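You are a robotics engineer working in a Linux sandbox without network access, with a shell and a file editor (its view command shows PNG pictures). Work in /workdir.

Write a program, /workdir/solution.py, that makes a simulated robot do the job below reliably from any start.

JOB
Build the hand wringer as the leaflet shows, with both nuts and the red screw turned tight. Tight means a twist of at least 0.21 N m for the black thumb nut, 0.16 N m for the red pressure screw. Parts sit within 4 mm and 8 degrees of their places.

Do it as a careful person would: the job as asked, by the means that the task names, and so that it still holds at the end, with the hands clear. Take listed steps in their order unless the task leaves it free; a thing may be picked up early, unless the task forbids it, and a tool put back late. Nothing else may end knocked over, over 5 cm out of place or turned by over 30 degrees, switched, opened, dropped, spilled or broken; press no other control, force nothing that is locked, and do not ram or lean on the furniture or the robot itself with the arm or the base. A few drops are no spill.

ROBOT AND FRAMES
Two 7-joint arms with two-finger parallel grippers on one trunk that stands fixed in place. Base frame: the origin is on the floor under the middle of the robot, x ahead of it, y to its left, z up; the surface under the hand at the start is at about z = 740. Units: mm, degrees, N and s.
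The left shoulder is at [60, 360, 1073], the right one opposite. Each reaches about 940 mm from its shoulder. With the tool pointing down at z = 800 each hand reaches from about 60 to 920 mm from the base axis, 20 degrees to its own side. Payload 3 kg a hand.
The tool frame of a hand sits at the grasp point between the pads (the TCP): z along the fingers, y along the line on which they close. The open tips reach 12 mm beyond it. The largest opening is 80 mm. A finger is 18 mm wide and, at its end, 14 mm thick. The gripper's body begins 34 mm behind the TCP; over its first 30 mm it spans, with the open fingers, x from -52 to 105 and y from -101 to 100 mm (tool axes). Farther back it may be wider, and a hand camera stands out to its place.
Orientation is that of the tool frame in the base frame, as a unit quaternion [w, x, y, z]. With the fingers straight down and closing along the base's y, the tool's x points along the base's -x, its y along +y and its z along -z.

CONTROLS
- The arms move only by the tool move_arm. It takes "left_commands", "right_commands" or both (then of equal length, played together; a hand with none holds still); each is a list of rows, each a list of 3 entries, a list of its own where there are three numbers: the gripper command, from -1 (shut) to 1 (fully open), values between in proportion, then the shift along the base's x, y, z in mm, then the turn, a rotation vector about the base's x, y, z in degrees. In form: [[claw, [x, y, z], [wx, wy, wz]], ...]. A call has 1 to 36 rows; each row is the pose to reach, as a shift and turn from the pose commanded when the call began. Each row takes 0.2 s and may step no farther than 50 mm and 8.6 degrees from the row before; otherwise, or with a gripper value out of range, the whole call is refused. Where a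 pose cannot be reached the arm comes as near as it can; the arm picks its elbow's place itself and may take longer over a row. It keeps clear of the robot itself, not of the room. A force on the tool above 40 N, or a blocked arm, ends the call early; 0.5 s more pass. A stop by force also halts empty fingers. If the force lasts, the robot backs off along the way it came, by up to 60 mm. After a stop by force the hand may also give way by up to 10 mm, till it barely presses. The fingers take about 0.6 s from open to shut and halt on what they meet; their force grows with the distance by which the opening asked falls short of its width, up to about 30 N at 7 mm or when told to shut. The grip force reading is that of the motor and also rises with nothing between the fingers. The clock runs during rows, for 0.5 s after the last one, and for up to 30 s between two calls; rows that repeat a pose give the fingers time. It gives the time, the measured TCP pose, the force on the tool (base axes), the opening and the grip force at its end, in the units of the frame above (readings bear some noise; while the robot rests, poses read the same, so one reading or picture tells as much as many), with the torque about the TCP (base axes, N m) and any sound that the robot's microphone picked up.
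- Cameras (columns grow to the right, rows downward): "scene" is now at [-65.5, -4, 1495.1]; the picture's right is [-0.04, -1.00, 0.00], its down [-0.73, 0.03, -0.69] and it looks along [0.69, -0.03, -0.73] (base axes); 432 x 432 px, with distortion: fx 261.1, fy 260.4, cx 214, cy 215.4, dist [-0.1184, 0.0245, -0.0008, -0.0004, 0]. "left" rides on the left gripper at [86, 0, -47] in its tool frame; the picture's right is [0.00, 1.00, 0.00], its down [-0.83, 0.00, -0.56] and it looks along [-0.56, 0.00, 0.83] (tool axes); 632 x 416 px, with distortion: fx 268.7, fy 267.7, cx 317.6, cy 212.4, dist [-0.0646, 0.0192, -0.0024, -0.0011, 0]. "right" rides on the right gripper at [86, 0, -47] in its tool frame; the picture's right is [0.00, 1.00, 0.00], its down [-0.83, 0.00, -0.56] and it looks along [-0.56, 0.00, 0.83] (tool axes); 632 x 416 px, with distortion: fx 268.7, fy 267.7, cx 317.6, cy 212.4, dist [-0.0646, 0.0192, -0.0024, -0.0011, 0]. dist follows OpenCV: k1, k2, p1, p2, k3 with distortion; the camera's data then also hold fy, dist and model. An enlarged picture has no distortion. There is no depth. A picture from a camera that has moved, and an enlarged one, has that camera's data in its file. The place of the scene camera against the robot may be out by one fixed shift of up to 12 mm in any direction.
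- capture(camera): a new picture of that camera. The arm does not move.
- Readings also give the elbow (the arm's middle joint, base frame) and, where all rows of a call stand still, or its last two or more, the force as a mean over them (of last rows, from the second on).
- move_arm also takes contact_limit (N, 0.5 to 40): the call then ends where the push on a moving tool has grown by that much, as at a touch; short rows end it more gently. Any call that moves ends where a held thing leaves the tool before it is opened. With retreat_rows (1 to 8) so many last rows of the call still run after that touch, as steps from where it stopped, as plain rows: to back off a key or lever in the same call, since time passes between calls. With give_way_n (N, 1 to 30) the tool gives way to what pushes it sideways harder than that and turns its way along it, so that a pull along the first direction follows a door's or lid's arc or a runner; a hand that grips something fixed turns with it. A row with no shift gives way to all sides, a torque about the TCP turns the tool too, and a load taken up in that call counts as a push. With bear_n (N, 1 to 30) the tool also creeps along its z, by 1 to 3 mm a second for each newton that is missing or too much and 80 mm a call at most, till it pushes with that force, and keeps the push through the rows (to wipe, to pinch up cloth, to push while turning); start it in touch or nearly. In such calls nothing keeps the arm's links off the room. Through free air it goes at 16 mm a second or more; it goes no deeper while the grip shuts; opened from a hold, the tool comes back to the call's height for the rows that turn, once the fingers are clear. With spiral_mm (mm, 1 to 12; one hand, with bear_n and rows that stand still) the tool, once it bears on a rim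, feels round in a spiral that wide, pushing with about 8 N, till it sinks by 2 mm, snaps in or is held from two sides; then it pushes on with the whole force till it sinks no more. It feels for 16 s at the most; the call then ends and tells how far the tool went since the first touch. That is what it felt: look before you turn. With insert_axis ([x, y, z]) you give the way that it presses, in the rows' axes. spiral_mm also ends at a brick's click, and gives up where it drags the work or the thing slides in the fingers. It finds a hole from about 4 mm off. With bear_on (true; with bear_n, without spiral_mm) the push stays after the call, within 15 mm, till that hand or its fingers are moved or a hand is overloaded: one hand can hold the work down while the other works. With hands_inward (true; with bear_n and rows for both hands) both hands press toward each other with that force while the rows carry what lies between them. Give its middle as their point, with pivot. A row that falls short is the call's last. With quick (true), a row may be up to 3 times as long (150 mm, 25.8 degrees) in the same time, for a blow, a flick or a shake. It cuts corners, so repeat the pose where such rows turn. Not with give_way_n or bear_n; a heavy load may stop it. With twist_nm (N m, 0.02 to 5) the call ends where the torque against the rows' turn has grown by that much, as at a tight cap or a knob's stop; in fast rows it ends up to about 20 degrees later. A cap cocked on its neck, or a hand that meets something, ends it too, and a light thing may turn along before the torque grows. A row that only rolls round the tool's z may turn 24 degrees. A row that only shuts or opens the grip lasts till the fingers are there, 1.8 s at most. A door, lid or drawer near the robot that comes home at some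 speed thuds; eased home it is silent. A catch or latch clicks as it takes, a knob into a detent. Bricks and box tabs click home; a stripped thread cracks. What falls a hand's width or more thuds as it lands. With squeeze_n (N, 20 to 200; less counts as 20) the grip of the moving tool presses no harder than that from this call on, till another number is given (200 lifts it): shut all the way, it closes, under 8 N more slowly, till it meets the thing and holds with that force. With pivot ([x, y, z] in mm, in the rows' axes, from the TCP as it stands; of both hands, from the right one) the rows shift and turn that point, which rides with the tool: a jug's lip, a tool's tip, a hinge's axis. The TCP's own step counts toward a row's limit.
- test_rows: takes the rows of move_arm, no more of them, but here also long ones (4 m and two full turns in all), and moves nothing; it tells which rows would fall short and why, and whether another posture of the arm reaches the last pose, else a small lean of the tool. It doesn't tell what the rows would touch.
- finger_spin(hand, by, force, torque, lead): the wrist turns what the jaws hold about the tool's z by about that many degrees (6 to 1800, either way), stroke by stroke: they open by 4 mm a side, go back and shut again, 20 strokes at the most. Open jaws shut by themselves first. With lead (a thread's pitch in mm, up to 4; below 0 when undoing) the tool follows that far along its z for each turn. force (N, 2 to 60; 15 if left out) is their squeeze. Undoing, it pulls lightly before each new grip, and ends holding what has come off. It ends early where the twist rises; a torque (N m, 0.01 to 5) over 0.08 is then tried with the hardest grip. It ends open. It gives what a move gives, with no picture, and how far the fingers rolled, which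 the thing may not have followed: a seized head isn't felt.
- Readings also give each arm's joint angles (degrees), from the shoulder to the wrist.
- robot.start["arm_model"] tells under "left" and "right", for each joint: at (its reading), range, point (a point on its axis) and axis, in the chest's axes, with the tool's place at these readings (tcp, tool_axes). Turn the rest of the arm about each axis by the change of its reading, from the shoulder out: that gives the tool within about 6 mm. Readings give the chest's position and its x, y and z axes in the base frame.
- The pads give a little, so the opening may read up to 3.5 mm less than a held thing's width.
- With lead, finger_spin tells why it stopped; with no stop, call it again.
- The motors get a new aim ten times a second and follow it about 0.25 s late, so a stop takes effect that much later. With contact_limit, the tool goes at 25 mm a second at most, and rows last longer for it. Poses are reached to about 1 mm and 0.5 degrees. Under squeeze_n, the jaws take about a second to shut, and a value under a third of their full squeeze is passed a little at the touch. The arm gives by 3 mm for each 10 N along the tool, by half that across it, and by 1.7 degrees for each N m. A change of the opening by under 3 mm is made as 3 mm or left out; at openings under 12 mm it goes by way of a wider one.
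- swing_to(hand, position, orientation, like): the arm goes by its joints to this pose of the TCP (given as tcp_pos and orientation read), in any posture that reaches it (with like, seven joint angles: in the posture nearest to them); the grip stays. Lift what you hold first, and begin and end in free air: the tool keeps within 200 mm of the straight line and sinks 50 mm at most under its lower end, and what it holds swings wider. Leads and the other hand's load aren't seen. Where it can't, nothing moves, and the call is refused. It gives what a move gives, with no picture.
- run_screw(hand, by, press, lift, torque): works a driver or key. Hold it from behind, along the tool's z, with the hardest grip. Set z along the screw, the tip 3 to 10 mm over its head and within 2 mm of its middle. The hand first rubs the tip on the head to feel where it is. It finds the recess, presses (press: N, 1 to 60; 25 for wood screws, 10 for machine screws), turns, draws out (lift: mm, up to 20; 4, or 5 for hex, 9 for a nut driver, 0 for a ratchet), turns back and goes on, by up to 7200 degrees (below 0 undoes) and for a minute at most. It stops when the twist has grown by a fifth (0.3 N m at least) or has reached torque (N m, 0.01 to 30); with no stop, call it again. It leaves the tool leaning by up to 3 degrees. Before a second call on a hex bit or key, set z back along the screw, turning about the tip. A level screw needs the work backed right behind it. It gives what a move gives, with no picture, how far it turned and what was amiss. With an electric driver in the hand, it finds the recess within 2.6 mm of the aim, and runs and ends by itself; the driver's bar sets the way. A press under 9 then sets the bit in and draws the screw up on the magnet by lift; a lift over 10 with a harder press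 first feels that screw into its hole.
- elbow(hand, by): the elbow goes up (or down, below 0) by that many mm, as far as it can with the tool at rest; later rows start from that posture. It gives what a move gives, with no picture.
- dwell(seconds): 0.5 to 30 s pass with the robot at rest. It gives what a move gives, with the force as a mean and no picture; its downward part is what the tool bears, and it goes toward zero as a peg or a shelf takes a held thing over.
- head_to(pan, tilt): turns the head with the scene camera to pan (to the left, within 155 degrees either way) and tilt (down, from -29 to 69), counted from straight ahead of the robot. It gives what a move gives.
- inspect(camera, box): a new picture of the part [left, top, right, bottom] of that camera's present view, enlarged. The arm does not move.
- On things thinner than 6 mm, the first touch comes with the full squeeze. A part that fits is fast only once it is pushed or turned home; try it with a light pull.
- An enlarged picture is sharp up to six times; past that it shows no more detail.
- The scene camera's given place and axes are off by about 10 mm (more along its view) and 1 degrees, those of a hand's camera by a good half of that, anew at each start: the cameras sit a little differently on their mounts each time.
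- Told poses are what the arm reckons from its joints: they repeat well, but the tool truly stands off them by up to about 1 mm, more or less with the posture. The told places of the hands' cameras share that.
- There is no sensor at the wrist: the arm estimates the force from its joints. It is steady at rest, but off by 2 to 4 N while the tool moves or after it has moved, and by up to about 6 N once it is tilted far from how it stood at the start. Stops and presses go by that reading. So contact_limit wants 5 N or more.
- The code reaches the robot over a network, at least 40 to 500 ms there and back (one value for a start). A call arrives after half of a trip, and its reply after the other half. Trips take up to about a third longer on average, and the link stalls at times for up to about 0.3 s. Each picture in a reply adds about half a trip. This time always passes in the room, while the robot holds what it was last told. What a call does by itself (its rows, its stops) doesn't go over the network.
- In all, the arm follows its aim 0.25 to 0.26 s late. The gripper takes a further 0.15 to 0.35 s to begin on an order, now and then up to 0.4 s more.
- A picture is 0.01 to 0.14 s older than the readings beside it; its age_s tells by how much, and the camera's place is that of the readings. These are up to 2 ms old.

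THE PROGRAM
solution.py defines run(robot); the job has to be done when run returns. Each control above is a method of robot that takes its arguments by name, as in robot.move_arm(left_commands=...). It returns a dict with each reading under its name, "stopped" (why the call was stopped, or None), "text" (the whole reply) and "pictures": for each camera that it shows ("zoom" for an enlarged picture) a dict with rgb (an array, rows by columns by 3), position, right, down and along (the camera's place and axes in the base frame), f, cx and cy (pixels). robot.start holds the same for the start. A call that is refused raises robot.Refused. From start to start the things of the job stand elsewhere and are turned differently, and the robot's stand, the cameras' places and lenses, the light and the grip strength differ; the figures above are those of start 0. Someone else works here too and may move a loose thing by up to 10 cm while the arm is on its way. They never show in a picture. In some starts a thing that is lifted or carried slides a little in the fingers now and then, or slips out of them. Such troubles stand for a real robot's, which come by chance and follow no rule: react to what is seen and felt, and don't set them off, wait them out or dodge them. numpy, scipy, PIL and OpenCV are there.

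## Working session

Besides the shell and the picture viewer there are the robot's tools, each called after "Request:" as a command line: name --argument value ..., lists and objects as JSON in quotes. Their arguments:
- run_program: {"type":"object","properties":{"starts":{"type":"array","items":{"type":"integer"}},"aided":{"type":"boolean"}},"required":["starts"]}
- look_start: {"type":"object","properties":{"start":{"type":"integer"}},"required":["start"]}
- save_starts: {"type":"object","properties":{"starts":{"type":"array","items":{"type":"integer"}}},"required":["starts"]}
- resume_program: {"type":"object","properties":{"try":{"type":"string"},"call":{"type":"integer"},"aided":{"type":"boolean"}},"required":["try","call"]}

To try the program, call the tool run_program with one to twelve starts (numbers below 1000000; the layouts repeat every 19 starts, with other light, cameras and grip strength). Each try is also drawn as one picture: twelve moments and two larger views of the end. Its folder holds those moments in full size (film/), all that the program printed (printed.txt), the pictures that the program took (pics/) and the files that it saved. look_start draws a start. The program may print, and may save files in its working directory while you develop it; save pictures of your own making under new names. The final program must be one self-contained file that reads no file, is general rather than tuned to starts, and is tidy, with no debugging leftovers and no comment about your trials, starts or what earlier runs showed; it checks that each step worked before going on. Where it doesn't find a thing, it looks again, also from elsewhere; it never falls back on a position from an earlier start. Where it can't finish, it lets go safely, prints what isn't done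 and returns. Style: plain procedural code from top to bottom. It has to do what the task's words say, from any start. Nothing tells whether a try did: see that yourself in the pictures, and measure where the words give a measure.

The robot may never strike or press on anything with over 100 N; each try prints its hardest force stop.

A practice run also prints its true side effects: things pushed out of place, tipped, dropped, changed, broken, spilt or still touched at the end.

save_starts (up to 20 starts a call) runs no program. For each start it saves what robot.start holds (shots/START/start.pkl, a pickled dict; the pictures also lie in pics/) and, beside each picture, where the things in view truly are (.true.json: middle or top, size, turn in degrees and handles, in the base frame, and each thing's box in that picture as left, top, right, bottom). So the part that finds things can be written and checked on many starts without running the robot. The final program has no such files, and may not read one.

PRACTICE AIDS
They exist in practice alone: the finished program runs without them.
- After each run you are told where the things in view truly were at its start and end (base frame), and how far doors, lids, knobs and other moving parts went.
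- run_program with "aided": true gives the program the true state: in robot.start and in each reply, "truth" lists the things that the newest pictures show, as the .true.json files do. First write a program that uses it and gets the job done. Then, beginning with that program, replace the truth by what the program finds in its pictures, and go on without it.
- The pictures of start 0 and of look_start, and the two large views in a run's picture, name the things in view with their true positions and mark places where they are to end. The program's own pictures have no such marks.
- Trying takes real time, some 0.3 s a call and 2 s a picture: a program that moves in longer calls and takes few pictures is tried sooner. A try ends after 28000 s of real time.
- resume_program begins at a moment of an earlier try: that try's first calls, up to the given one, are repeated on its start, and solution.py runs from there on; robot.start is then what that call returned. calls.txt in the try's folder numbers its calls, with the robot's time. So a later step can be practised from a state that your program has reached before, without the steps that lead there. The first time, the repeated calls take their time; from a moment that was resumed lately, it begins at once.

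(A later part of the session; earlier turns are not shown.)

Request:
run_program --starts '[412,413,414,415,416,417,418,419,420,421,422,423]'

```text
start 412: the program ran to its end; ended at 2108 s after 804 calls; force stops 0; side effects: none; picture: runs/037_start412/film.png
truly, at the start (base frame, mm): drip gutter middle [425.0, -485.0, 761.0], turned 0.0 degrees; crank roller middle [344.0, -72.0, 765.0], turned -90.0 degrees; plain roller middle [425.0, 176.0, 770.0], turned 0.0 degrees; bearing block middle [600.0, 350.0, 764.0], turned -90.0 degrees; red spring middle [600.0, 230.0, 761.0], turned -90.0 degrees; apron board middle [420.0, 265.0, 759.0], turned 0.0 degrees; bearing block middle [600.0, 290.0, 764.0], turned -90.0 degrees; red spring middle [600.0, 175.0, 761.0], turned -90.0 degrees; apron board middle [420.0, 347.0, 759.0], turned 0.0 degrees; black pressure beam middle [425.0, -310.0, 761.0], turned 0.0 degrees; green top bar middle [425.0, -392.0, 766.0], turned 0.0 degrees; black thumb nut middle [607.0, -261.0, 756.0], turned -64.0 degrees; black thumb nut middle [600.0, -390.0, 756.0], turned -90.0 degrees; red pressure screw middle [595.0, -480.0, 784.0], turned -90.0 degrees; wringer frame middle [515.0, -50.0, 860.0], turned -90.0 degrees; blue work board middle [450.0, -70.0, 747.0], turned -90.0 degrees
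truly, at the end (base frame, mm): drip gutter middle [515.0, -49.0, 772.0], turned 90.0 degrees; crank roller middle [516.0, -87.0, 805.0], turned -90.0 degrees; plain roller middle [514.0, -50.0, 869.0], turned 90.0 degrees; bearing block middle [516.0, -178.0, 890.0], turned -90.0 degrees; red spring middle [515.0, -178.0, 907.0], turned -73.0 degrees; apron board middle [452.0, -49.0, 838.0], turned -90.0 degrees; bearing block middle [516.0, 78.0, 889.0], turned 90.0 degrees; red spring middle [517.0, 78.0, 906.0], turned -124.0 degrees; apron board middle [576.0, -50.0, 838.0], turned -90.0 degrees; black pressure beam middle [515.0, -50.0, 925.0], turned 90.0 degrees; green top bar middle [515.0, -51.0, 956.0], turned 90.0 degrees; black thumb nut middle [537.0, 78.0, 968.0], turned -179.0 degrees; black thumb nut middle [492.0, -178.0, 968.0], turned -38.0 degrees; red pressure screw middle [515.0, -51.0, 964.0], turned 0.0 degrees; screw holder middle [595.0, -480.0, 769.0], turned -90.0 degrees
The wringer is built.

start 413: the program ran to its end; ended at 1859 s after 948 calls; force stops 0; side effects: none; picture: runs/037_start413/film.png
truly, at the start (base frame, mm): drip gutter middle [525.0, -435.0, 761.0], turned 0.0 degrees; crank roller middle [444.0, -22.0, 765.0], turned -90.0 degrees; plain roller middle [525.0, 226.0, 770.0], turned 0.0 degrees; bearing block middle [751.0, 443.0, 758.0], turned 169.0 degrees; red spring middle [690.0, 419.0, 761.0], turned 163.0 degrees; apron board middle [520.0, 315.0, 759.0], turned 0.0 degrees; bearing block middle [700.0, 340.0, 764.0], turned -90.0 degrees; red spring middle [700.0, 225.0, 761.0], turned -90.0 degrees; apron board middle [520.0, 397.0, 759.0], turned 0.0 degrees; black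 pressure beam middle [480.0, -254.0, 761.0], turned -178.0 degrees; green top bar middle [525.0, -342.0, 766.0], turned 0.0 degrees; black thumb nut middle [700.0, -280.0, 756.0], turned -90.0 degrees; black thumb nut middle [700.0, -340.0, 756.0], turned -90.0 degrees; red pressure screw middle [670.0, -539.0, 753.0], turned -8.0 degrees; wringer frame middle [615.0, 0.0, 860.0], turned -90.0 degrees; blue work board middle [550.0, -20.0, 747.0], turned -90.0 degrees
truly, at the end (base frame, mm): drip gutter middle [615.0, 0.0, 772.0], turned 90.0 degrees; crank roller middle [615.0, -38.0, 805.0], turned -90.0 degrees; plain roller middle [614.0, 1.0, 869.0], turned 90.0 degrees; bearing block middle [615.0, 128.0, 890.0], turned 90.0 degrees; red spring middle [617.0, -128.0, 906.0], turned 171.0 degrees; apron board middle [553.0, 0.0, 838.0], turned -90.0 degrees; bearing block middle [615.0, -128.0, 890.0], turned -90.0 degrees; red spring middle [617.0, 128.0, 906.0], turned 67.0 degrees; apron board middle [676.0, -1.0, 838.0], turned -90.0 degrees; black pressure beam middle [615.0, 1.0, 925.0], turned -90.0 degrees; green top bar middle [614.0, 1.0, 956.0], turned 90.0 degrees; black thumb nut middle [592.0, -128.0, 968.0], turned -12.0 degrees; black thumb nut middle [637.0, 128.0, 968.0], turned -122.0 degrees; red pressure screw middle [614.0, 1.0, 964.0], turned 146.0 degrees; screw holder middle [695.0, -430.0, 769.0], turned -90.0 degrees
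The wringer is built.

start 414: the program ran to its end; ended at 2249 s after 1041 calls; force stops 1, the hardest at 40 N; side effects: none; picture: runs/037_start414/film.png
truly, at the start (base frame, mm): drip gutter middle [425.0, -435.0, 761.0], turned 0.0 degrees; crank roller middle [344.0, -22.0, 765.0], turned -90.0 degrees; plain roller middle [425.0, 226.0, 770.0], turned 0.0 degrees; bearing block middle [600.0, 400.0, 764.0], turned -90.0 degrees; red spring middle [600.0, 280.0, 761.0], turned -90.0 degrees; apron board middle [420.0, 315.0, 759.0], turned 0.0 degrees; bearing block middle [600.0, 340.0, 764.0], turned -90.0 degrees; red spring middle [600.0, 225.0, 761.0], turned -90.0 degrees; apron board middle [420.0, 397.0, 759.0], turned 0.0 degrees; black pressure beam middle [403.0, -270.0, 761.0], turned 180.0 degrees; green top bar middle [425.0, -342.0, 766.0], turned 0.0 degrees; black thumb nut middle [543.0, -208.0, 756.0], turned 131.0 degrees; black thumb nut middle [600.0, -340.0, 756.0], turned -90.0 degrees; red pressure screw middle [581.0, -482.0, 775.0], turned 4.0 degrees; wringer frame middle [515.0, 0.0, 860.0], turned -90.0 degrees; screw holder middle [595.0, -430.0, 769.0], turned -90.0 degrees
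truly, at the end (base frame, mm): drip gutter middle [515.0, 0.0, 772.0], turned 90.0 degrees; crank roller middle [515.0, -38.0, 805.0], turned -90.0 degrees; plain roller middle [514.0, -1.0, 869.0], turned -90.0 degrees; bearing block middle [515.0, -128.0, 889.0], turned -90.0 degrees; red spring middle [516.0, 128.0, 906.0], turned 162.0 degrees; apron board middle [576.0, 0.0, 838.0], turned -90.0 degrees; bearing block middle [515.0, 128.0, 889.0], turned 90.0 degrees; red spring middle [515.0, -128.0, 906.0], turned 37.0 degrees; apron board middle [452.0, 0.0, 838.0], turned -90.0 degrees; black pressure beam middle [515.0, 2.0, 925.0], turned -90.0 degrees; green top bar middle [516.0, 0.0, 956.0], turned 90.0 degrees; black thumb nut middle [492.0, -128.0, 968.0], turned -48.0 degrees; black thumb nut middle [538.0, 128.0, 968.0], turned -47.0 degrees; red pressure screw middle [516.0, 0.0, 964.0], turned 57.0 degrees; screw holder middle [596.0, -429.0, 769.0], turned -91.0 degrees
The wringer is built.

start 415: the program ran to its end; ended at 1776 s after 855 calls; force stops 0; side effects: none; picture: runs/037_start415/film.png
truly, at the start (base frame, mm): drip gutter middle [425.0, -435.0, 761.0], turned 0.0 degrees; crank roller middle [344.0, -22.0, 765.0], turned -90.0 degrees; plain roller middle [425.0, 226.0, 770.0], turned 0.0 degrees; bearing block middle [600.0, 400.0, 764.0], turned -90.0 degrees; red spring middle [600.0, 280.0, 761.0], turned -90.0 degrees; apron board middle [420.0, 315.0, 759.0], turned 0.0 degrees; bearing block middle [600.0, 340.0, 764.0], turned -90.0 degrees; red spring middle [600.0, 225.0, 761.0], turned -90.0 degrees; apron board middle [420.0, 397.0, 759.0], turned 0.0 degrees; black pressure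 beam middle [425.0, -260.0, 761.0], turned 0.0 degrees; green top bar middle [425.0, -342.0, 766.0], turned 0.0 degrees; black thumb nut middle [599.0, -291.0, 756.0], turned -105.0 degrees; black thumb nut middle [600.0, -340.0, 756.0], turned -90.0 degrees; red pressure screw middle [582.0, -461.0, 769.0], turned 83.0 degrees; wringer leaflet middle [818.0, -285.0, 873.0], turned -90.0 degrees; screw holder middle [595.0, -430.0, 769.0], turned -90.0 degrees
truly, at the end (base frame, mm): drip gutter middle [515.0, 0.0, 772.0], turned 90.0 degrees; crank roller middle [516.0, -37.0, 805.0], turned -90.0 degrees; plain roller middle [514.0, 0.0, 869.0], turned 90.0 degrees; bearing block middle [516.0, 128.0, 890.0], turned 90.0 degrees; red spring middle [516.0, -128.0, 907.0], turned -74.0 degrees; apron board middle [453.0, 1.0, 838.0], turned -90.0 degrees; bearing block middle [516.0, -128.0, 890.0], turned -90.0 degrees; red spring middle [517.0, 128.0, 906.0], turned 92.0 degrees; apron board middle [577.0, 0.0, 838.0], turned -89.0 degrees; black pressure beam middle [515.0, 0.0, 925.0], turned 90.0 degrees; green top bar middle [515.0, 0.0, 956.0], turned 90.0 degrees; black thumb nut middle [493.0, -128.0, 968.0], turned -90.0 degrees; black thumb nut middle [538.0, 128.0, 968.0], turned -51.0 degrees; red pressure screw middle [515.0, 0.0, 964.0], turned 55.0 degrees; screw holder middle [595.0, -430.0, 769.0], turned -90.0 degrees
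The wringer is built.

start 416: the program ran to its end; ended at 1654 s after 795 calls; force stops 0; side effects: none; picture: runs/037_start416/film.png
truly, at the start (base frame, mm): drip gutter middle [575.0, -385.0, 761.0], turned 0.0 degrees; crank roller middle [494.0, 28.0, 765.0], turned -90.0 degrees; plain roller middle [575.0, 276.0, 770.0], turned 0.0 degrees; bearing block middle [750.0, 450.0, 764.0], turned -90.0 degrees; red spring middle [750.0, 330.0, 761.0], turned -90.0 degrees; apron board middle [570.0, 365.0, 759.0], turned 0.0 degrees; bearing block middle [750.0, 390.0, 764.0], turned -90.0 degrees; red spring middle [750.0, 275.0, 761.0], turned -90.0 degrees; apron board middle [570.0, 447.0, 759.0], turned 0.0 degrees; black pressure beam middle [575.0, -210.0, 761.0], turned 0.0 degrees; green top bar middle [575.0, -292.0, 766.0], turned 0.0 degrees; black thumb nut middle [764.0, -187.0, 756.0], turned -96.0 degrees; black thumb nut middle [751.0, -242.0, 756.0], turned -55.0 degrees; red pressure screw middle [745.0, -380.0, 784.0], turned -90.0 degrees; wringer frame middle [665.0, 50.0, 860.0], turned -90.0 degrees; blue work board middle [600.0, 30.0, 747.0], turned -90.0 degrees
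truly, at the end (base frame, mm): drip gutter middle [666.0, 51.0, 772.0], turned 90.0 degrees; crank roller middle [666.0, 12.0, 805.0], turned -90.0 degrees; plain roller middle [664.0, 50.0, 869.0], turned 90.0 degrees; bearing block middle [666.0, 177.0, 890.0], turned 90.0 degrees; red spring middle [665.0, -79.0, 907.0], turned -85.0 degrees; apron board middle [602.0, 50.0, 838.0], turned -90.0 degrees; bearing block middle [666.0, -78.0, 890.0], turned -90.0 degrees; red spring middle [666.0, 178.0, 906.0], turned 29.0 degrees; apron board middle [726.0, 51.0, 838.0], turned -90.0 degrees; black pressure beam middle [665.0, 50.0, 925.0], turned 90.0 degrees; green top bar middle [666.0, 49.0, 956.0], turned 90.0 degrees; black thumb nut middle [642.0, -78.0, 968.0], turned -53.0 degrees; black thumb nut middle [688.0, 178.0, 968.0], turned 33.0 degrees; red pressure screw middle [666.0, 49.0, 964.0], turned -14.0 degrees
The wringer is built.

start 417: the program ran to its end; ended at 2135 s after 897 calls; force stops 0; side effects: none; picture: runs/037_start417/film.png
truly, at the start (base frame, mm): drip gutter middle [475.0, -385.0, 761.0], turned 0.0 degrees; crank roller middle [394.0, 28.0, 765.0], turned -90.0 degrees; plain roller middle [475.0, 276.0, 770.0], turned 0.0 degrees; bearing block middle [671.0, 468.0, 764.0], turned 43.0 degrees; red spring middle [650.0, 330.0, 761.0], turned -90.0 degrees; apron board middle [470.0, 365.0, 759.0], turned 0.0 degrees; bearing block middle [650.0, 390.0, 764.0], turned -90.0 degrees; red spring middle [650.0, 275.0, 761.0], turned -90.0 degrees; apron board middle [470.0, 447.0, 759.0], turned 0.0 degrees; black pressure beam middle [409.0, -214.0, 761.0], turned 177.0 degrees; green top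 bar middle [475.0, -292.0, 766.0], turned 0.0 degrees; black thumb nut middle [650.0, -230.0, 756.0], turned -90.0 degrees; black thumb nut middle [648.0, -181.0, 756.0], turned -28.0 degrees; red pressure screw middle [639.0, -424.0, 773.0], turned 90.0 degrees; wringer frame middle [565.0, 50.0, 860.0], turned -90.0 degrees; screw holder middle [645.0, -379.0, 769.0], turned -89.0 degrees
truly, at the end (base frame, mm): drip gutter middle [565.0, 50.0, 772.0], turned 90.0 degrees; crank roller middle [565.0, 13.0, 805.0], turned -90.0 degrees; plain roller middle [564.0, 50.0, 869.0], turned 90.0 degrees; bearing block middle [564.0, 178.0, 889.0], turned -90.0 degrees; red spring middle [564.0, -78.0, 906.0], turned -92.0 degrees; apron board middle [503.0, 50.0, 838.0], turned -90.0 degrees; bearing block middle [564.0, -78.0, 889.0], turned -90.0 degrees; red spring middle [566.0, 178.0, 906.0], turned 75.0 degrees; apron board middle [627.0, 49.0, 838.0], turned -90.0 degrees; black pressure beam middle [564.0, 50.0, 925.0], turned -90.0 degrees; green top bar middle [564.0, 49.0, 956.0], turned 90.0 degrees; black thumb nut middle [587.0, 178.0, 968.0], turned 164.0 degrees; black thumb nut middle [542.0, -78.0, 968.0], turned 174.0 degrees; red pressure screw middle [564.0, 49.0, 964.0], turned -21.0 degrees; screw holder middle [644.0, -374.0, 769.0], turned -92.0 degrees
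The wringer is built.

start 418: the program ran to its end; ended at 1944 s after 836 calls; force stops 0; side effects: none; picture: runs/037_start418/film.png
truly, at the start (base frame, mm): drip gutter middle [425.0, -435.0, 761.0], turned 0.0 degrees; crank roller middle [344.0, -22.0, 765.0], turned -90.0 degrees; plain roller middle [425.0, 226.0, 770.0], turned 0.0 degrees; bearing block middle [602.0, 416.0, 764.0], turned 47.0 degrees; red spring middle [600.0, 280.0, 761.0], turned -90.0 degrees; apron board middle [420.0, 315.0, 759.0], turned 0.0 degrees; bearing block middle [600.0, 340.0, 764.0], turned -90.0 degrees; red spring middle [600.0, 225.0, 761.0], turned -90.0 degrees; apron board middle [420.0, 397.0, 759.0], turned 0.0 degrees; black pressure beam middle [425.0, -260.0, 761.0], turned 0.0 degrees; green top bar middle [425.0, -342.0, 766.0], turned 0.0 degrees; black thumb nut middle [602.0, -244.0, 756.0], turned 22.0 degrees; black thumb nut middle [600.0, -340.0, 756.0], turned -90.0 degrees; red pressure screw middle [595.0, -430.0, 784.0], turned -90.0 degrees; screw holder middle [595.0, -430.0, 769.0], turned -90.0 degrees; wringer leaflet middle [812.0, -352.0, 873.0], turned -90.0 degrees
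truly, at the end (base frame, mm): drip gutter middle [514.0, -1.0, 772.0], turned 90.0 degrees; crank roller middle [514.0, -37.0, 805.0], turned -90.0 degrees; plain roller middle [514.0, -1.0, 869.0], turned 90.0 degrees; bearing block middle [515.0, -128.0, 889.0], turned 90.0 degrees; red spring middle [515.0, -128.0, 906.0], turned -72.0 degrees; apron board middle [577.0, 0.0, 838.0], turned -90.0 degrees; bearing block middle [515.0, 128.0, 889.0], turned 90.0 degrees; red spring middle [516.0, 128.0, 906.0], turned -144.0 degrees; apron board middle [452.0, -1.0, 838.0], turned -90.0 degrees; black pressure beam middle [515.0, 0.0, 925.0], turned 90.0 degrees; green top bar middle [515.0, 0.0, 956.0], turned 90.0 degrees; black thumb nut middle [538.0, 128.0, 968.0], turned -83.0 degrees; black thumb nut middle [492.0, -128.0, 968.0], turned 53.0 degrees; red pressure screw middle [515.0, 0.0, 964.0], turned 0.0 degrees; screw holder middle [595.0, -430.0, 769.0], turned -90.0 degrees
The wringer is built.

start 419: the program ran to its end; ended at 1883 s after 855 calls; force stops 0; side effects: none; picture: runs/037_start419/film.png
truly, at the start (base frame, mm): drip gutter middle [425.0, -435.0, 761.0], turned 0.0 degrees; crank roller middle [344.0, -22.0, 765.0], turned -90.0 degrees; plain roller middle [425.0, 226.0, 770.0], turned 0.0 degrees; bearing block middle [650.0, 445.0, 758.0], turned 3.0 degrees; red spring middle [600.0, 280.0, 761.0], turned -90.0 degrees; apron board middle [420.0, 315.0, 759.0], turned 0.0 degrees; bearing block middle [600.0, 340.0, 764.0], turned -90.0 degrees; red spring middle [600.0, 225.0, 761.0], turned -90.0 degrees; apron board middle [420.0, 397.0, 759.0], turned 0.0 degrees; black pressure beam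 middle [425.0, -260.0, 761.0], turned 0.0 degrees; green top bar middle [425.0, -342.0, 766.0], turned 0.0 degrees; black thumb nut middle [600.0, -280.0, 756.0], turned -90.0 degrees; black thumb nut middle [611.0, -211.0, 756.0], turned -98.0 degrees; red pressure screw middle [595.0, -430.0, 784.0], turned -90.0 degrees; wringer frame middle [515.0, 0.0, 860.0], turned -90.0 degrees; screw holder middle [595.0, -430.0, 769.0], turned -90.0 degrees
truly, at the end (base frame, mm): drip gutter middle [515.0, 0.0, 772.0], turned 90.0 degrees; crank roller middle [516.0, -38.0, 805.0], turned -90.0 degrees; plain roller middle [514.0, 0.0, 869.0], turned 90.0 degrees; bearing block middle [516.0, 128.0, 889.0], turned -90.0 degrees; red spring middle [515.0, -128.0, 906.0], turned -89.0 degrees; apron board middle [453.0, 0.0, 838.0], turned -90.0 degrees; bearing block middle [516.0, -128.0, 889.0], turned -90.0 degrees; red spring middle [516.0, 128.0, 906.0], turned -144.0 degrees; apron board middle [577.0, 1.0, 838.0], turned -90.0 degrees; black pressure beam middle [516.0, 0.0, 925.0], turned 90.0 degrees; green top bar middle [515.0, 0.0, 956.0], turned 90.0 degrees; black thumb nut middle [493.0, -128.0, 968.0], turned 87.0 degrees; black thumb nut middle [537.0, 128.0, 968.0], turned 124.0 degrees; red pressure screw middle [515.0, 0.0, 964.0], turned -15.0 degrees; screw holder middle [595.0, -430.0, 769.0], turned -90.0 degrees
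The wringer is built.

start 420: the program ran to its end; ended at 1902 s after 803 calls; force stops 0; side effects: none; picture: runs/037_start420/film.png
truly, at the start (base frame, mm): drip gutter middle [425.0, -485.0, 761.0], turned 0.0 degrees; crank roller middle [344.0, -72.0, 765.0], turned -90.0 degrees; plain roller middle [425.0, 176.0, 770.0], turned 0.0 degrees; bearing block middle [600.0, 350.0, 764.0], turned -90.0 degrees; red spring middle [600.0, 230.0, 761.0], turned -90.0 degrees; apron board middle [420.0, 265.0, 759.0], turned 0.0 degrees; bearing block middle [600.0, 290.0, 764.0], turned -90.0 degrees; red spring middle [600.0, 175.0, 761.0], turned -90.0 degrees; apron board middle [420.0, 347.0, 759.0], turned 0.0 degrees; black pressure beam middle [425.0, -310.0, 761.0], turned 0.0 degrees; green top bar middle [425.0, -392.0, 766.0], turned 0.0 degrees; black thumb nut middle [600.0, -330.0, 756.0], turned -90.0 degrees; black thumb nut middle [615.0, -423.0, 756.0], turned -128.0 degrees; red pressure screw middle [595.0, -480.0, 784.0], turned -90.0 degrees; wringer frame middle [515.0, -50.0, 860.0], turned -90.0 degrees; screw holder middle [595.0, -480.0, 769.0], turned -90.0 degrees
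truly, at the end (base frame, mm): drip gutter middle [515.0, -50.0, 772.0], turned 90.0 degrees; crank roller middle [514.0, -88.0, 805.0], turned -90.0 degrees; plain roller middle [515.0, -50.0, 869.0], turned 90.0 degrees; bearing block middle [515.0, -178.0, 889.0], turned -90.0 degrees; red spring middle [516.0, 78.0, 906.0], turned 101.0 degrees; apron board middle [577.0, -50.0, 838.0], turned -90.0 degrees; bearing block middle [515.0, 78.0, 889.0], turned 90.0 degrees; red spring middle [514.0, -178.0, 906.0], turned 55.0 degrees; apron board middle [452.0, -49.0, 838.0], turned -90.0 degrees; black pressure beam middle [515.0, -51.0, 925.0], turned 90.0 degrees; green top bar middle [515.0, -50.0, 956.0], turned 90.0 degrees; black thumb nut middle [537.0, 78.0, 968.0], turned -27.0 degrees; black thumb nut middle [492.0, -178.0, 968.0], turned 3.0 degrees; red pressure screw middle [515.0, -50.0, 964.0], turned 2.0 degrees; screw holder middle [595.0, -480.0, 769.0], turned -90.0 degrees
The wringer is built.

start 421: the program ran to its end; ended at 2069 s after 840 calls; force stops 0; side effects: none; picture: runs/037_start421/film.png
truly, at the start (base frame, mm): drip gutter middle [525.0, -435.0, 761.0], turned 0.0 degrees; crank roller middle [444.0, -22.0, 765.0], turned -90.0 degrees; plain roller middle [525.0, 226.0, 770.0], turned 0.0 degrees; bearing block middle [700.0, 400.0, 764.0], turned -90.0 degrees; red spring middle [700.0, 280.0, 761.0], turned -90.0 degrees; apron board middle [520.0, 315.0, 759.0], turned 0.0 degrees; bearing block middle [700.0, 340.0, 764.0], turned -90.0 degrees; red spring middle [700.0, 225.0, 761.0], turned -90.0 degrees; apron board middle [520.0, 397.0, 759.0], turned 0.0 degrees; black pressure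 beam middle [525.0, -260.0, 761.0], turned 0.0 degrees; green top bar middle [525.0, -342.0, 766.0], turned 0.0 degrees; black thumb nut middle [702.0, -206.0, 756.0], turned -15.0 degrees; black thumb nut middle [700.0, -340.0, 756.0], turned -90.0 degrees; red pressure screw middle [695.0, -430.0, 784.0], turned -90.0 degrees; wringer frame middle [615.0, 0.0, 860.0], turned -90.0 degrees; screw holder middle [695.0, -430.0, 769.0], turned -90.0 degrees
truly, at the end (base frame, mm): drip gutter middle [615.0, 1.0, 772.0], turned 90.0 degrees; crank roller middle [615.0, -38.0, 805.0], turned -90.0 degrees; plain roller middle [614.0, 0.0, 869.0], turned 90.0 degrees; bearing block middle [614.0, 127.0, 889.0], turned 90.0 degrees; red spring middle [614.0, -128.0, 906.0], turned -84.0 degrees; apron board middle [552.0, 1.0, 838.0], turned -90.0 degrees; bearing block middle [614.0, -128.0, 889.0], turned -90.0 degrees; red spring middle [616.0, 128.0, 906.0], turned 62.0 degrees; apron board middle [676.0, -1.0, 838.0], turned -90.0 degrees; black pressure beam middle [614.0, 1.0, 925.0], turned 90.0 degrees; green top bar middle [614.0, -1.0, 956.0], turned 90.0 degrees; black thumb nut middle [592.0, -128.0, 968.0], turned 21.0 degrees; black thumb nut middle [637.0, 128.0, 968.0], turned 63.0 degrees; red pressure screw middle [614.0, -1.0, 964.0], turned -29.0 degrees; screw holder middle [695.0, -430.0, 769.0], turned -90.0 degrees
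The wringer is built.

start 422: the program ran to its end; ended at 1695 s after 851 calls; force stops 0; side effects: none; picture: runs/037_start422/film.png
truly, at the start (base frame, mm): drip gutter middle [380.0, -481.0, 761.0], turned 177.0 degrees; crank roller middle [394.0, -72.0, 765.0], turned -90.0 degrees; plain roller middle [475.0, 176.0, 770.0], turned 0.0 degrees; bearing block middle [650.0, 350.0, 764.0], turned -90.0 degrees; red spring middle [650.0, 230.0, 761.0], turned -90.0 degrees; apron board middle [470.0, 265.0, 759.0], turned 0.0 degrees; bearing block middle [650.0, 290.0, 764.0], turned -90.0 degrees; red spring middle [650.0, 175.0, 761.0], turned -90.0 degrees; apron board middle [470.0, 347.0, 759.0], turned 0.0 degrees; black pressure beam middle [475.0, -310.0, 761.0], turned 0.0 degrees; green top bar middle [475.0, -392.0, 766.0], turned 0.0 degrees; black thumb nut middle [651.0, -285.0, 756.0], turned -55.0 degrees; black thumb nut middle [650.0, -390.0, 756.0], turned -90.0 degrees; red pressure screw middle [658.0, -512.0, 780.0], turned -146.0 degrees; wringer frame middle [565.0, -50.0, 860.0], turned -90.0 degrees; screw holder middle [645.0, -480.0, 769.0], turned -90.0 degrees
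truly, at the end (base frame, mm): drip gutter middle [565.0, -50.0, 772.0], turned -90.0 degrees; crank roller middle [566.0, -88.0, 805.0], turned -90.0 degrees; plain roller middle [564.0, -50.0, 869.0], turned 90.0 degrees; bearing block middle [566.0, -178.0, 890.0], turned -90.0 degrees; red spring middle [566.0, -178.0, 907.0], turned -71.0 degrees; apron board middle [502.0, -49.0, 838.0], turned -90.0 degrees; bearing block middle [566.0, 78.0, 890.0], turned 90.0 degrees; red spring middle [566.0, 78.0, 907.0], turned -118.0 degrees; apron board middle [627.0, -51.0, 838.0], turned -90.0 degrees; black pressure beam middle [566.0, -50.0, 925.0], turned 90.0 degrees; green top bar middle [565.0, -51.0, 956.0], turned 90.0 degrees; black thumb nut middle [587.0, 78.0, 968.0], turned -179.0 degrees; black thumb nut middle [542.0, -178.0, 968.0], turned -65.0 degrees; red pressure screw middle [565.0, -51.0, 964.0], turned -75.0 degrees; screw holder middle [645.0, -480.0, 769.0], turned -90.0 degrees
The wringer is built.

start 423: the program ran to its end; ended at 1940 s after 761 calls; force stops 0; side effects: none; picture: runs/037_start423/film.png
truly, at the start (base frame, mm): drip gutter middle [425.0, -435.0, 761.0], turned 0.0 degrees; crank roller middle [344.0, -22.0, 765.0], turned -90.0 degrees; plain roller middle [425.0, 226.0, 770.0], turned 0.0 degrees; bearing block middle [600.0, 400.0, 764.0], turned -90.0 degrees; red spring middle [600.0, 280.0, 761.0], turned -90.0 degrees; apron board middle [420.0, 315.0, 759.0], turned 0.0 degrees; bearing block middle [600.0, 340.0, 764.0], turned -90.0 degrees; red spring middle [600.0, 225.0, 761.0], turned -90.0 degrees; apron board middle [420.0, 397.0, 759.0], turned 0.0 degrees;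 black pressure beam middle [425.0, -260.0, 761.0], turned 0.0 degrees; green top bar middle [425.0, -342.0, 766.0], turned 0.0 degrees; black thumb nut middle [598.0, -246.0, 756.0], turned 92.0 degrees; black thumb nut middle [600.0, -340.0, 756.0], turned -90.0 degrees; red pressure screw middle [582.0, -486.0, 775.0], turned -175.0 degrees; screw holder middle [595.0, -430.0, 769.0], turned -90.0 degrees; wringer frame middle [515.0, 0.0, 860.0], turned -90.0 degrees
truly, at the end (base frame, mm): drip gutter middle [515.0, 0.0, 772.0], turned 90.0 degrees; crank roller middle [516.0, -38.0, 805.0], turned -90.0 degrees; plain roller middle [516.0, 0.0, 869.0], turned 90.0 degrees; bearing block middle [515.0, -128.0, 889.0], turned -90.0 degrees; red spring middle [513.0, -128.0, 906.0], turned -73.0 degrees; apron board middle [454.0, 0.0, 838.0], turned -90.0 degrees; bearing block middle [515.0, 128.0, 889.0], turned 90.0 degrees; red spring middle [514.0, 128.0, 906.0], turned -144.0 degrees; apron board middle [576.0, 1.0, 838.0], turned -90.0 degrees; black pressure beam middle [514.0, 0.0, 925.0], turned 90.0 degrees; green top bar middle [515.0, 0.0, 956.0], turned 90.0 degrees; black thumb nut middle [538.0, 128.0, 968.0], turned -3.0 degrees; black thumb nut middle [493.0, -128.0, 968.0], turned -54.0 degrees; red pressure screw middle [515.0, 0.0, 964.0], turned -29.0 degrees; screw holder middle [595.0, -429.0, 769.0], turned -89.0 degrees
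The wringer is built.
```

```bash
cd /workdir; rm -rf dev/src_037; cp -r src dev/src_037; dev/S 037; grep -a -B3 -A4 "passed its limit" runs/037*/log.txt | cut -c1-230; grep -a -B2 " tighten" runs/037*/log.txt | grep -a borne | awk '{for(i=1;i<=NF;i++) if($i=="borne") printf "%s ", $(i+1)} NR%6==0{print ""}'
```

```text
412: gu|ro|c11.5 bo|bo|ro|bl|bl|sp|sp|be|ba|T4:0.32 nu|T4:0.39 nu|g g c-0.3 T3:0.85 sc| t2107
413: GF GF gu|SLIP TF IF ro|c11.5 bo|bo|ro|bl|bl|sp|N PD sp|be|ba|T4:0.41 nu|IF PD T4:0.24 nu|g c-0.2 T3:0.91 sc| t1859
414: SLIP TF IF gu|ro|c-11.5 bo|bo|ro|GF LF bl|bl|sp|SLIP TF IF SLIP TF IF sp|be|LF ba|T4:0.43 nu|PD T6:0.24 nu|g c0.9 N PD T3:0.53 sc| t2249
415: GF gu|ro|c0.2 bo|bo|ro|bl|bl|sp|GF SW TF GF PD sp|be|ba|T4:0.36 nu|T4:0.39 nu|g c-0.2 N PD T3:0.29 sc| t1775
416: gu|ro|c11.7 bo|bo|ro|bl|bl|sp|N PD sp|be|ba|T4:0.34 nu|T4:0.39 nu|g c-1.5 T3:0.28 sc| t1654
417: gu|ro|c-10.9 bo|bo|ro|bl|bl|sp|N PD sp|be|ba|T4:0.23 nu|T4:0.3 nu|g c0.5 N PD T3:0.96 sc| t2134
418: gu|ro|c0.3 bo|bo|ro|bl|bl|sp|MF sp|GF be|ba|T4:0.32 nu|T6:0.37 nu|g c-0.8 T3:0.53 sc| t1944
419: gu|ro|c-1.7 bo|bo|ro|bl|GF LF bl|sp|sp|be|ba|PD T4:0.37 nu|T4:0.4 nu|g g c-0.2 T3:0.39 sc| t1882
420: gu|ro|c11.4 bo|bo|ro|bl|bl|sp|sp|be|ba|SW T3:0.53 nu|T4:0.43 nu|g c0.8 T3:0.28 sc| t1902
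421: gu|ro|c-11.0 bo|bo|ro|bl|bl|sp|N PD sp|be|ba|T4:0.27 nu|PD T4:0.34 nu|g c-0.6 T3:0.64 sc| t2068
422: gu|GF ro|c0.3 bo|bo|SW ro|GF bl|bl|sp|sp|be|ba|T4:0.48 nu|T6:0.38 nu|g c-0.6 T3:0.62 sc| t1695
423: gu|ro|c1.2 bo|bo|ro|bl|bl|sp|sp|be|ba|T4:0.45 nu|T4:0.33 nu|g c-1.0 N PD T3:0.33 sc| t1939
runs/037_start414/log.txt-1106.6 #601     elbow right [-5.4, -17.9, -11.0, 161.8, 12.1, 37.7, -105.4] 
runs/037_start414/log.txt-1106.6 #602 look top bar True [ -90.  -342.1    6.2   -0.     0.2   89.9] 0.73 1.3
runs/037_start414/log.txt-1106.6 #602 plan top bar right 1.3 w 59 73 pick [ -90.8 -342.    18.3   -0.1   12.1   -0.1] put [  0.   -0.8 207.3  -9.4   9.4  89.6] 0.2
runs/037_start414/log.txt:1119.1 #607     move_arm right [424.2, -341.1, 767.1] F [0.1, 0.3, 1.1] o 58.9  stopped in row 1 (right hand): the force on the tool passed its limit at 40 N (the readings are from after the stop); the co
runs/037_start414/log.txt-1119.1 #607 grasp True 58.9 [ -90.1 -341.8    6.2   -0.     0.2   89.9] 0.74
runs/037_start414/log.txt-1129.2 #611     elbow right [16.5, 14.0, 26.3, 108.7, -16.1, 67.7, -40.3] 
runs/037_start414/log.txt-1129.2 #613   measure True [ -1.   -0.1 251.3  -0.3   0.7  -0. ] tool in part [ 0.4 -1.  17.8 -9.6  8.6 89.7] 0.66 0.4
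runs/037_start414/log.txt-1131.8 #616   measure True [ -0.1   0.4 226.9  -0.3   0.2  -0.1] tool in part [ 0.5 -1.  18.1 -9.6  8.6 89.7] 0.65 0.3
0.33 0.32 0.39 0.25 0.85 0.35 
0.41 0.36 0.24 0.25 0.91 0.37 
0.43 0.27 0.24 0.22 0.53 0.24 
0.36 0.27 0.39 0.27 0.29 0.46 
0.34 0.34 0.39 0.26 0.28 0.32 
0.23 0.36 0.3 0.3 0.96 0.24 
0.32 0.17 0.37 0.27 0.53 0.38 
0.37 0.47 0.4 0.29 0.39 0.53 
0.43 0.43 0.28 0.28 0.38 0.27 
0.33 0.34 0.37 0.64 0.28 0.48 
0.28 0.38 0.36 0.62 0.21 0.45 
0.25 0.33 0.23 0.33 
```

View /workdir/runs/037_start414/film.png

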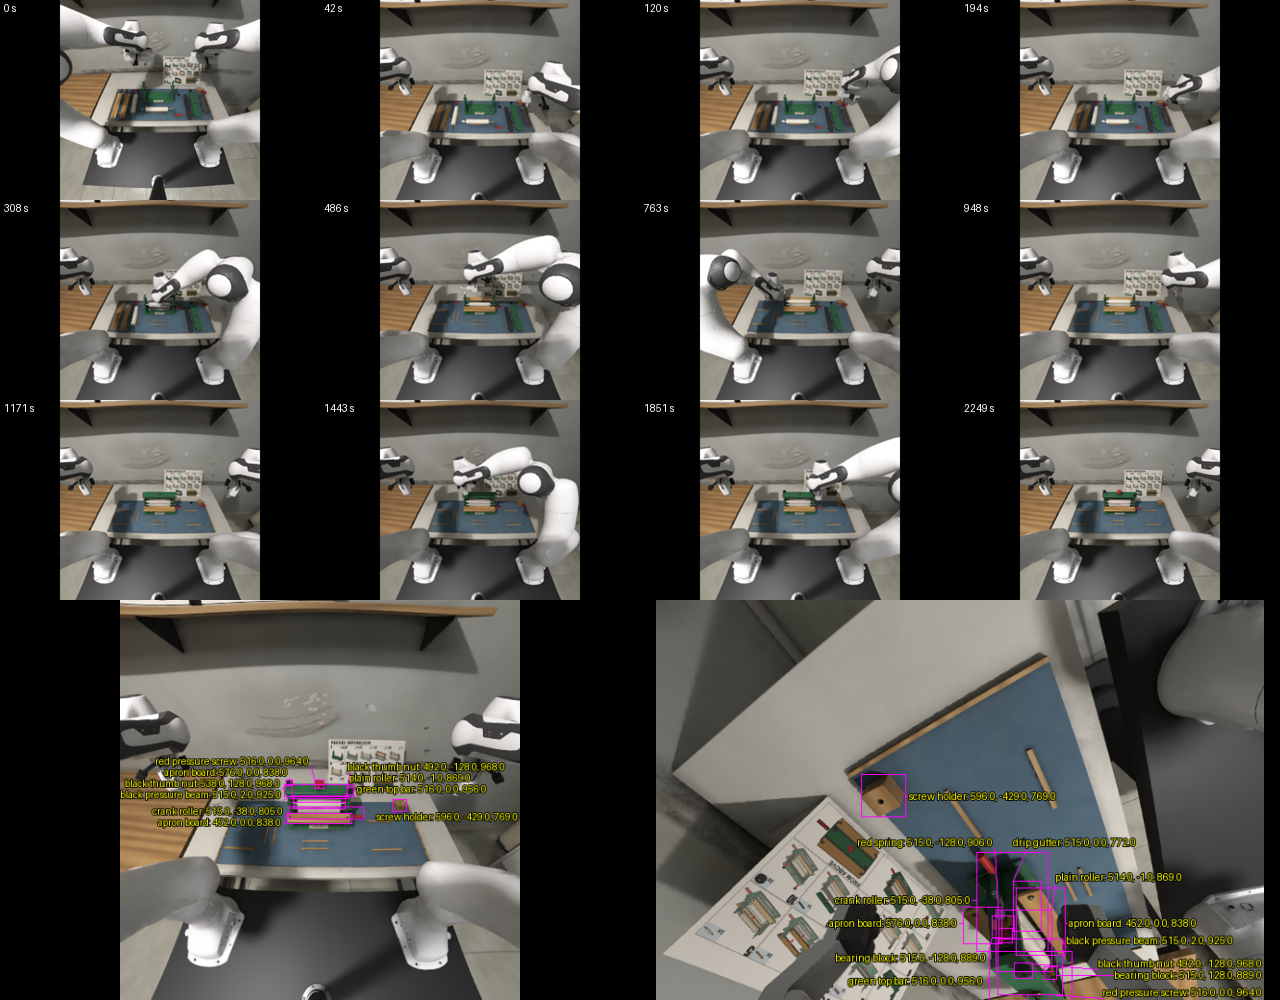

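```bash
cd /workdir; for s in 413 414 417 418 422; do echo == $s; grep -a "borne\|finger_spin\| tighten" runs/037_start$s/log.txt | sed 's/  */ /g' | cut -c1-190; done
```

```text
== 413
1077.4 #607 finger_spin right [637.1, 128.6, 983.1] F [-0.1, -0.2, 2.2] o 41.6 720.0 
1095.7 #621 borne -0.02 -0.06 -72.1 983.8
1139.3 #622 finger_spin right [637.9, 127.6, 981.5] F [-1.8, -0.4, 1.2] o 41.6 720.0 
1157.8 #636 borne -0.01 -0.01 -71.6 982.0
1207.8 #637 finger_spin right [637.0, 128.1, 980.6] F [-0.4, 1.0, 1.0] o 41.6 646.0 the twist at the wrist rose to the torque asked for
1218.7 #646 borne 0.35 -0.11 -72.0 979.3
1227.7 #655 borne 0.41 -0.16 -71.5 980.4
1230.9 #657 tighten True
1429.2 #799 finger_spin right [592.0, -127.3, 978.2] F [-1.3, 2.0, 0.8] o 41.9 720.0 
1447.5 #813 borne 0.04 0.02 -76.5 978.3
1490.4 #814 finger_spin right [592.0, -127.9, 975.9] F [-0.8, 1.6, -0.8] o 41.9 720.0 
1508.8 #828 borne 0.0 0.03 -76.7 975.8
1559.9 #829 finger_spin right [591.9, -127.9, 974.0] F [0.1, 1.1, -0.5] o 41.9 646.0 the twist at the wrist rose to the torque asked for
1569.6 #837 borne 0.36 -0.03 -76.6 975.1
1577.4 #844 borne 0.24 -0.1 -75.7 976.1
1580.1 #846 tighten True
1749.8 #908 finger_spin right [614.0, 0.8, 994.8] F [-0.8, -0.1, 1.4] o 59.8 720.0 
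1769.0 #922 borne 0.03 0.0 -119.5 995.3
1822.4 #923 finger_spin right [614.5, 0.4, 991.3] F [1.2, 0.2, 1.4] o 59.8 671.0 the twist at the wrist rose to the torque asked for
1830.6 #929 borne 0.25 0.13 -117.8 992.1
1836.8 #935 borne 0.91 0.0 -118.1 992.0
1840.2 #937 tighten True
== 414
1370.5 #706 finger_spin right [537.2, 128.6, 978.0] F [1.3, 0.6, -0.5] o 42.3 720.0 
1389.8 #720 borne -0.04 0.03 -66.3 979.4
1431.6 #721 finger_spin right [537.2, 128.9, 976.9] F [1.5, 1.4, -0.7] o 42.8 720.0 
1451.0 #735 borne -0.08 -0.09 -64.4 977.4
1499.9 #736 finger_spin right [536.7, 128.3, 975.5] F [1.1, 1.9, -0.2] o 41.8 646.0 the twist at the wrist rose to the torque asked for
1507.8 #742 borne 0.37 -0.1 -64.0 976.4
1513.2 #747 borne 0.43 -0.01 -63.7 976.5
1516.1 #749 tighten True
1721.1 #841 finger_spin right [492.3, -127.2, 981.3] F [0.4, 1.3, -0.6] o 41.6 720.0 
1740.5 #855 borne 0.01 -0.01 -135.3 982.3
1782.2 #856 finger_spin right [493.5, -127.6, 980.4] F [1.2, 1.3, -0.4] o 41.7 720.0 
1801.7 #870 borne 0.02 0.05 -135.1 979.4
1851.0 #871 finger_spin right [492.5, -127.8, 977.7] F [0.9, 0.9, -1.6] o 41.7 645.0 the twist at the wrist rose to the torque asked for
1862.4 #880 borne 0.34 -0.12 -134.7 977.6
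1867.5 #885 borne 0.11 0.03 -135.1 978.0
1880.4 #886 finger_spin right [491.3, -126.8, 978.0] F [0.9, 0.3, -1.1] o 42.7 12.0 the twist at the wrist rose to the torque asked for
1892.5 #897 borne 0.27 -0.03 -135.1 977.9
1904.2 #908 borne 0.24 -0.06 -135.5 977.9
1907.5 #910 tighten True
2139.3 #1002 finger_spin right [515.6, 0.8, 997.1] F [2.1, 0.4, -0.8] o 58.8 720.0 
2159.0 #1016 borne 0.04 -0.1 -133.9 998.4
2209.1 #1017 finger_spin right [515.4, 0.4, 995.1] F [1.2, 0.9, -0.8] o 58.7 671.0 the twist at the wrist rose to the torque asked for
2218.0 #1023 borne 0.22 0.08 -132.8 993.5
2227.2 #1030 borne 0.53 -0.22 -133.3 995.6
2230.6 #1032 tighten True
== 417
1225.4 #600 finger_spin right [588.0, 177.5, 980.2] F [-2.3, 0.7, -1.1] o 42.2 720.0 
1247.5 #614 borne -0.0 -0.04 -127.4 979.7
1291.1 #615 finger_spin right [588.2, 177.5, 977.6] F [-1.1, -0.3, -1.1] o 41.9 720.0 
1313.4 #629 borne -0.06 -0.07 -126.1 977.2
1364.6 #630 finger_spin right [588.0, 177.4, 975.5] F [-2.1, 0.9, -1.2] o 41.9 651.0 the twist at the wrist rose to the torque asked for
1373.7 #636 borne 0.32 -0.2 -126.8 975.6
1379.8 #641 borne 0.23 -0.04 -125.8 975.7
1383.0 #643 tighten True
1526.4 #691 finger_spin right [542.6, -78.5, 980.6] F [-2.0, 0.0, -0.8] o 41.5 720.0 
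1548.8 #705 borne 0.03 -0.05 -133.0 979.9
1592.7 #706 finger_spin right [542.9, -79.2, 977.3] F [-1.5, 0.5, -0.2] o 41.5 720.0 
1615.0 #720 borne 0.0 -0.05 -131.7 977.8
1666.6 #721 finger_spin right [543.1, -79.0, 976.2] F [-1.5, -0.5, -1.6] o 41.5 645.0 the twist at the wrist rose to the torque asked for
1675.8 #727 borne 0.36 0.06 -132.3 976.3
1683.4 #733 borne 0.3 -0.05 -131.5 976.4
1687.2 #735 tighten True
1990.2 #847 finger_spin left [563.9, 49.3, 995.9] F [1.0, 3.5, 0.0] o 58.9 720.0 
2013.3 #861 borne -0.01 0.09 45.0 995.6
2067.7 #862 finger_spin left [563.4, 49.1, 991.9] F [1.2, 2.1, 0.0] o 59.8 673.0 the twist at the wrist rose to the torque asked for
2079.3 #869 borne 0.3 0.05 43.7 992.3
2085.7 #874 borne 0.96 -0.08 43.8 992.0
2089.4 #876 tighten True
== 418
1165.8 #579 finger_spin right [538.3, 127.9, 979.5] F [-1.8, 0.4, 2.4] o 42.4 720.0 
1188.0 #593 borne 0.02 -0.01 -119.3 979.4
1230.8 #594 finger_spin right [537.4, 127.8, 976.7] F [0.4, 0.4, 1.8] o 42.4 720.0 
1253.3 #608 borne 0.01 0.14 -117.6 978.9
1303.9 #609 finger_spin right [537.4, 128.1, 976.0] F [-0.6, 1.1, 0.5] o 42.8 671.0 the twist at the wrist rose to the torque asked for
1323.6 #622 borne 0.24 0.05 -116.5 976.9
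1330.1 #627 borne 0.32 0.07 -116.4 977.1
1333.3 #629 tighten True
1464.1 #673 finger_spin right [492.3, -128.1, 980.8] F [0.1, 0.3, 1.7] o 42.2 720.0 
1486.3 #687 borne -0.0 0.09 -136.9 979.4
1529.3 #688 finger_spin right [492.0, -128.1, 977.4] F [0.1, 1.7, -0.1] o 42.4 720.0 
1551.0 #702 borne -0.0 -0.02 -136.5 978.0
1602.1 #703 finger_spin right [492.3, -127.9, 976.4] F [-0.3, 0.8, 2.4] o 42.6 656.0 the twist at the wrist rose to the torque asked for
1620.4 #716 borne 0.26 0.06 -136.9 976.5
1636.7 #728 borne 0.04 0.06 -136.9 976.9
1649.4 #729 finger_spin right [491.3, -127.9, 976.9] F [-1.6, 0.7, -0.4] o 41.8 2.0 the twist at the wrist rose to the torque asked for
1657.2 #735 borne 0.17 0.17 -136.6 976.8
1666.3 #742 borne 0.37 0.18 -136.6 975.4
1670.0 #744 tighten True
1822.7 #796 finger_spin right [515.7, -1.0, 992.2] F [-0.5, 0.5, 1.5] o 59.0 720.0 
1845.2 #810 borne 0.04 0.09 -76.6 992.1
1900.3 #811 finger_spin right [515.4, 0.3, 988.1] F [-0.4, 0.4, 0.1] o 59.2 672.0 the twist at the wrist rose to the torque asked for
1911.9 #818 borne 0.27 0.1 -75.9 989.2
1920.0 #824 borne 0.53 0.06 -76.7 989.4
1923.2 #826 tighten True
== 422
 993.4 #585 finger_spin right [587.7, 77.3, 980.4] F [-0.5, 3.4, 1.1] o 41.9 720.0 
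1012.2 #599 borne 0.09 0.06 -124.8 979.9
1053.7 #600 finger_spin right [587.6, 77.5, 978.6] F [1.3, 1.9, 1.9] o 41.5 720.0 
1072.3 #614 borne -0.01 0.02 -123.2 977.5
1121.5 #615 finger_spin right [587.9, 77.0, 976.1] F [-0.8, 2.7, 0.3] o 41.9 651.0 the twist at the wrist rose to the torque asked for
1129.0 #621 borne 0.28 -0.05 -122.6 976.7
1136.0 #628 borne 0.48 -0.05 -122.8 976.5
1139.2 #630 tighten True
1257.8 #674 finger_spin right [542.4, -178.6, 980.3] F [0.4, 0.8, 1.4] o 41.5 720.0 
1276.5 #688 borne 0.02 -0.15 -127.6 980.3
1318.3 #689 finger_spin right [542.1, -178.4, 977.9] F [2.2, 2.3, 1.1] o 41.9 720.0 
1336.8 #703 borne -0.02 -0.11 -127.4 978.0
1385.6 #704 finger_spin right [542.6, -178.7, 976.0] F [2.8, 0.2, -0.2] o 41.9 652.0 the twist at the wrist rose to the torque asked for
1401.0 #717 borne 0.15 0.03 -127.8 976.3
1405.8 #722 borne 0.15 -0.27 -128.0 977.4
1415.1 #731 borne 0.28 -0.1 -128.0 977.3
1424.6 #740 borne 0.38 0.06 -127.4 976.8
1428.1 #742 tighten True
1589.0 #812 finger_spin right [565.3, -51.3, 995.6] F [0.6, 1.2, 2.7] o 58.9 720.0 
1608.5 #826 borne 0.02 -0.15 -128.1 995.9
1658.8 #827 finger_spin right [564.8, -51.2, 991.7] F [2.7, 0.5, 0.5] o 59.8 671.0 the twist at the wrist rose to the torque asked for
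1667.1 #833 borne 0.36 -0.06 -127.5 992.2
1673.8 #839 borne 0.62 -0.11 -127.2 993.3
1677.1 #841 tighten True
```

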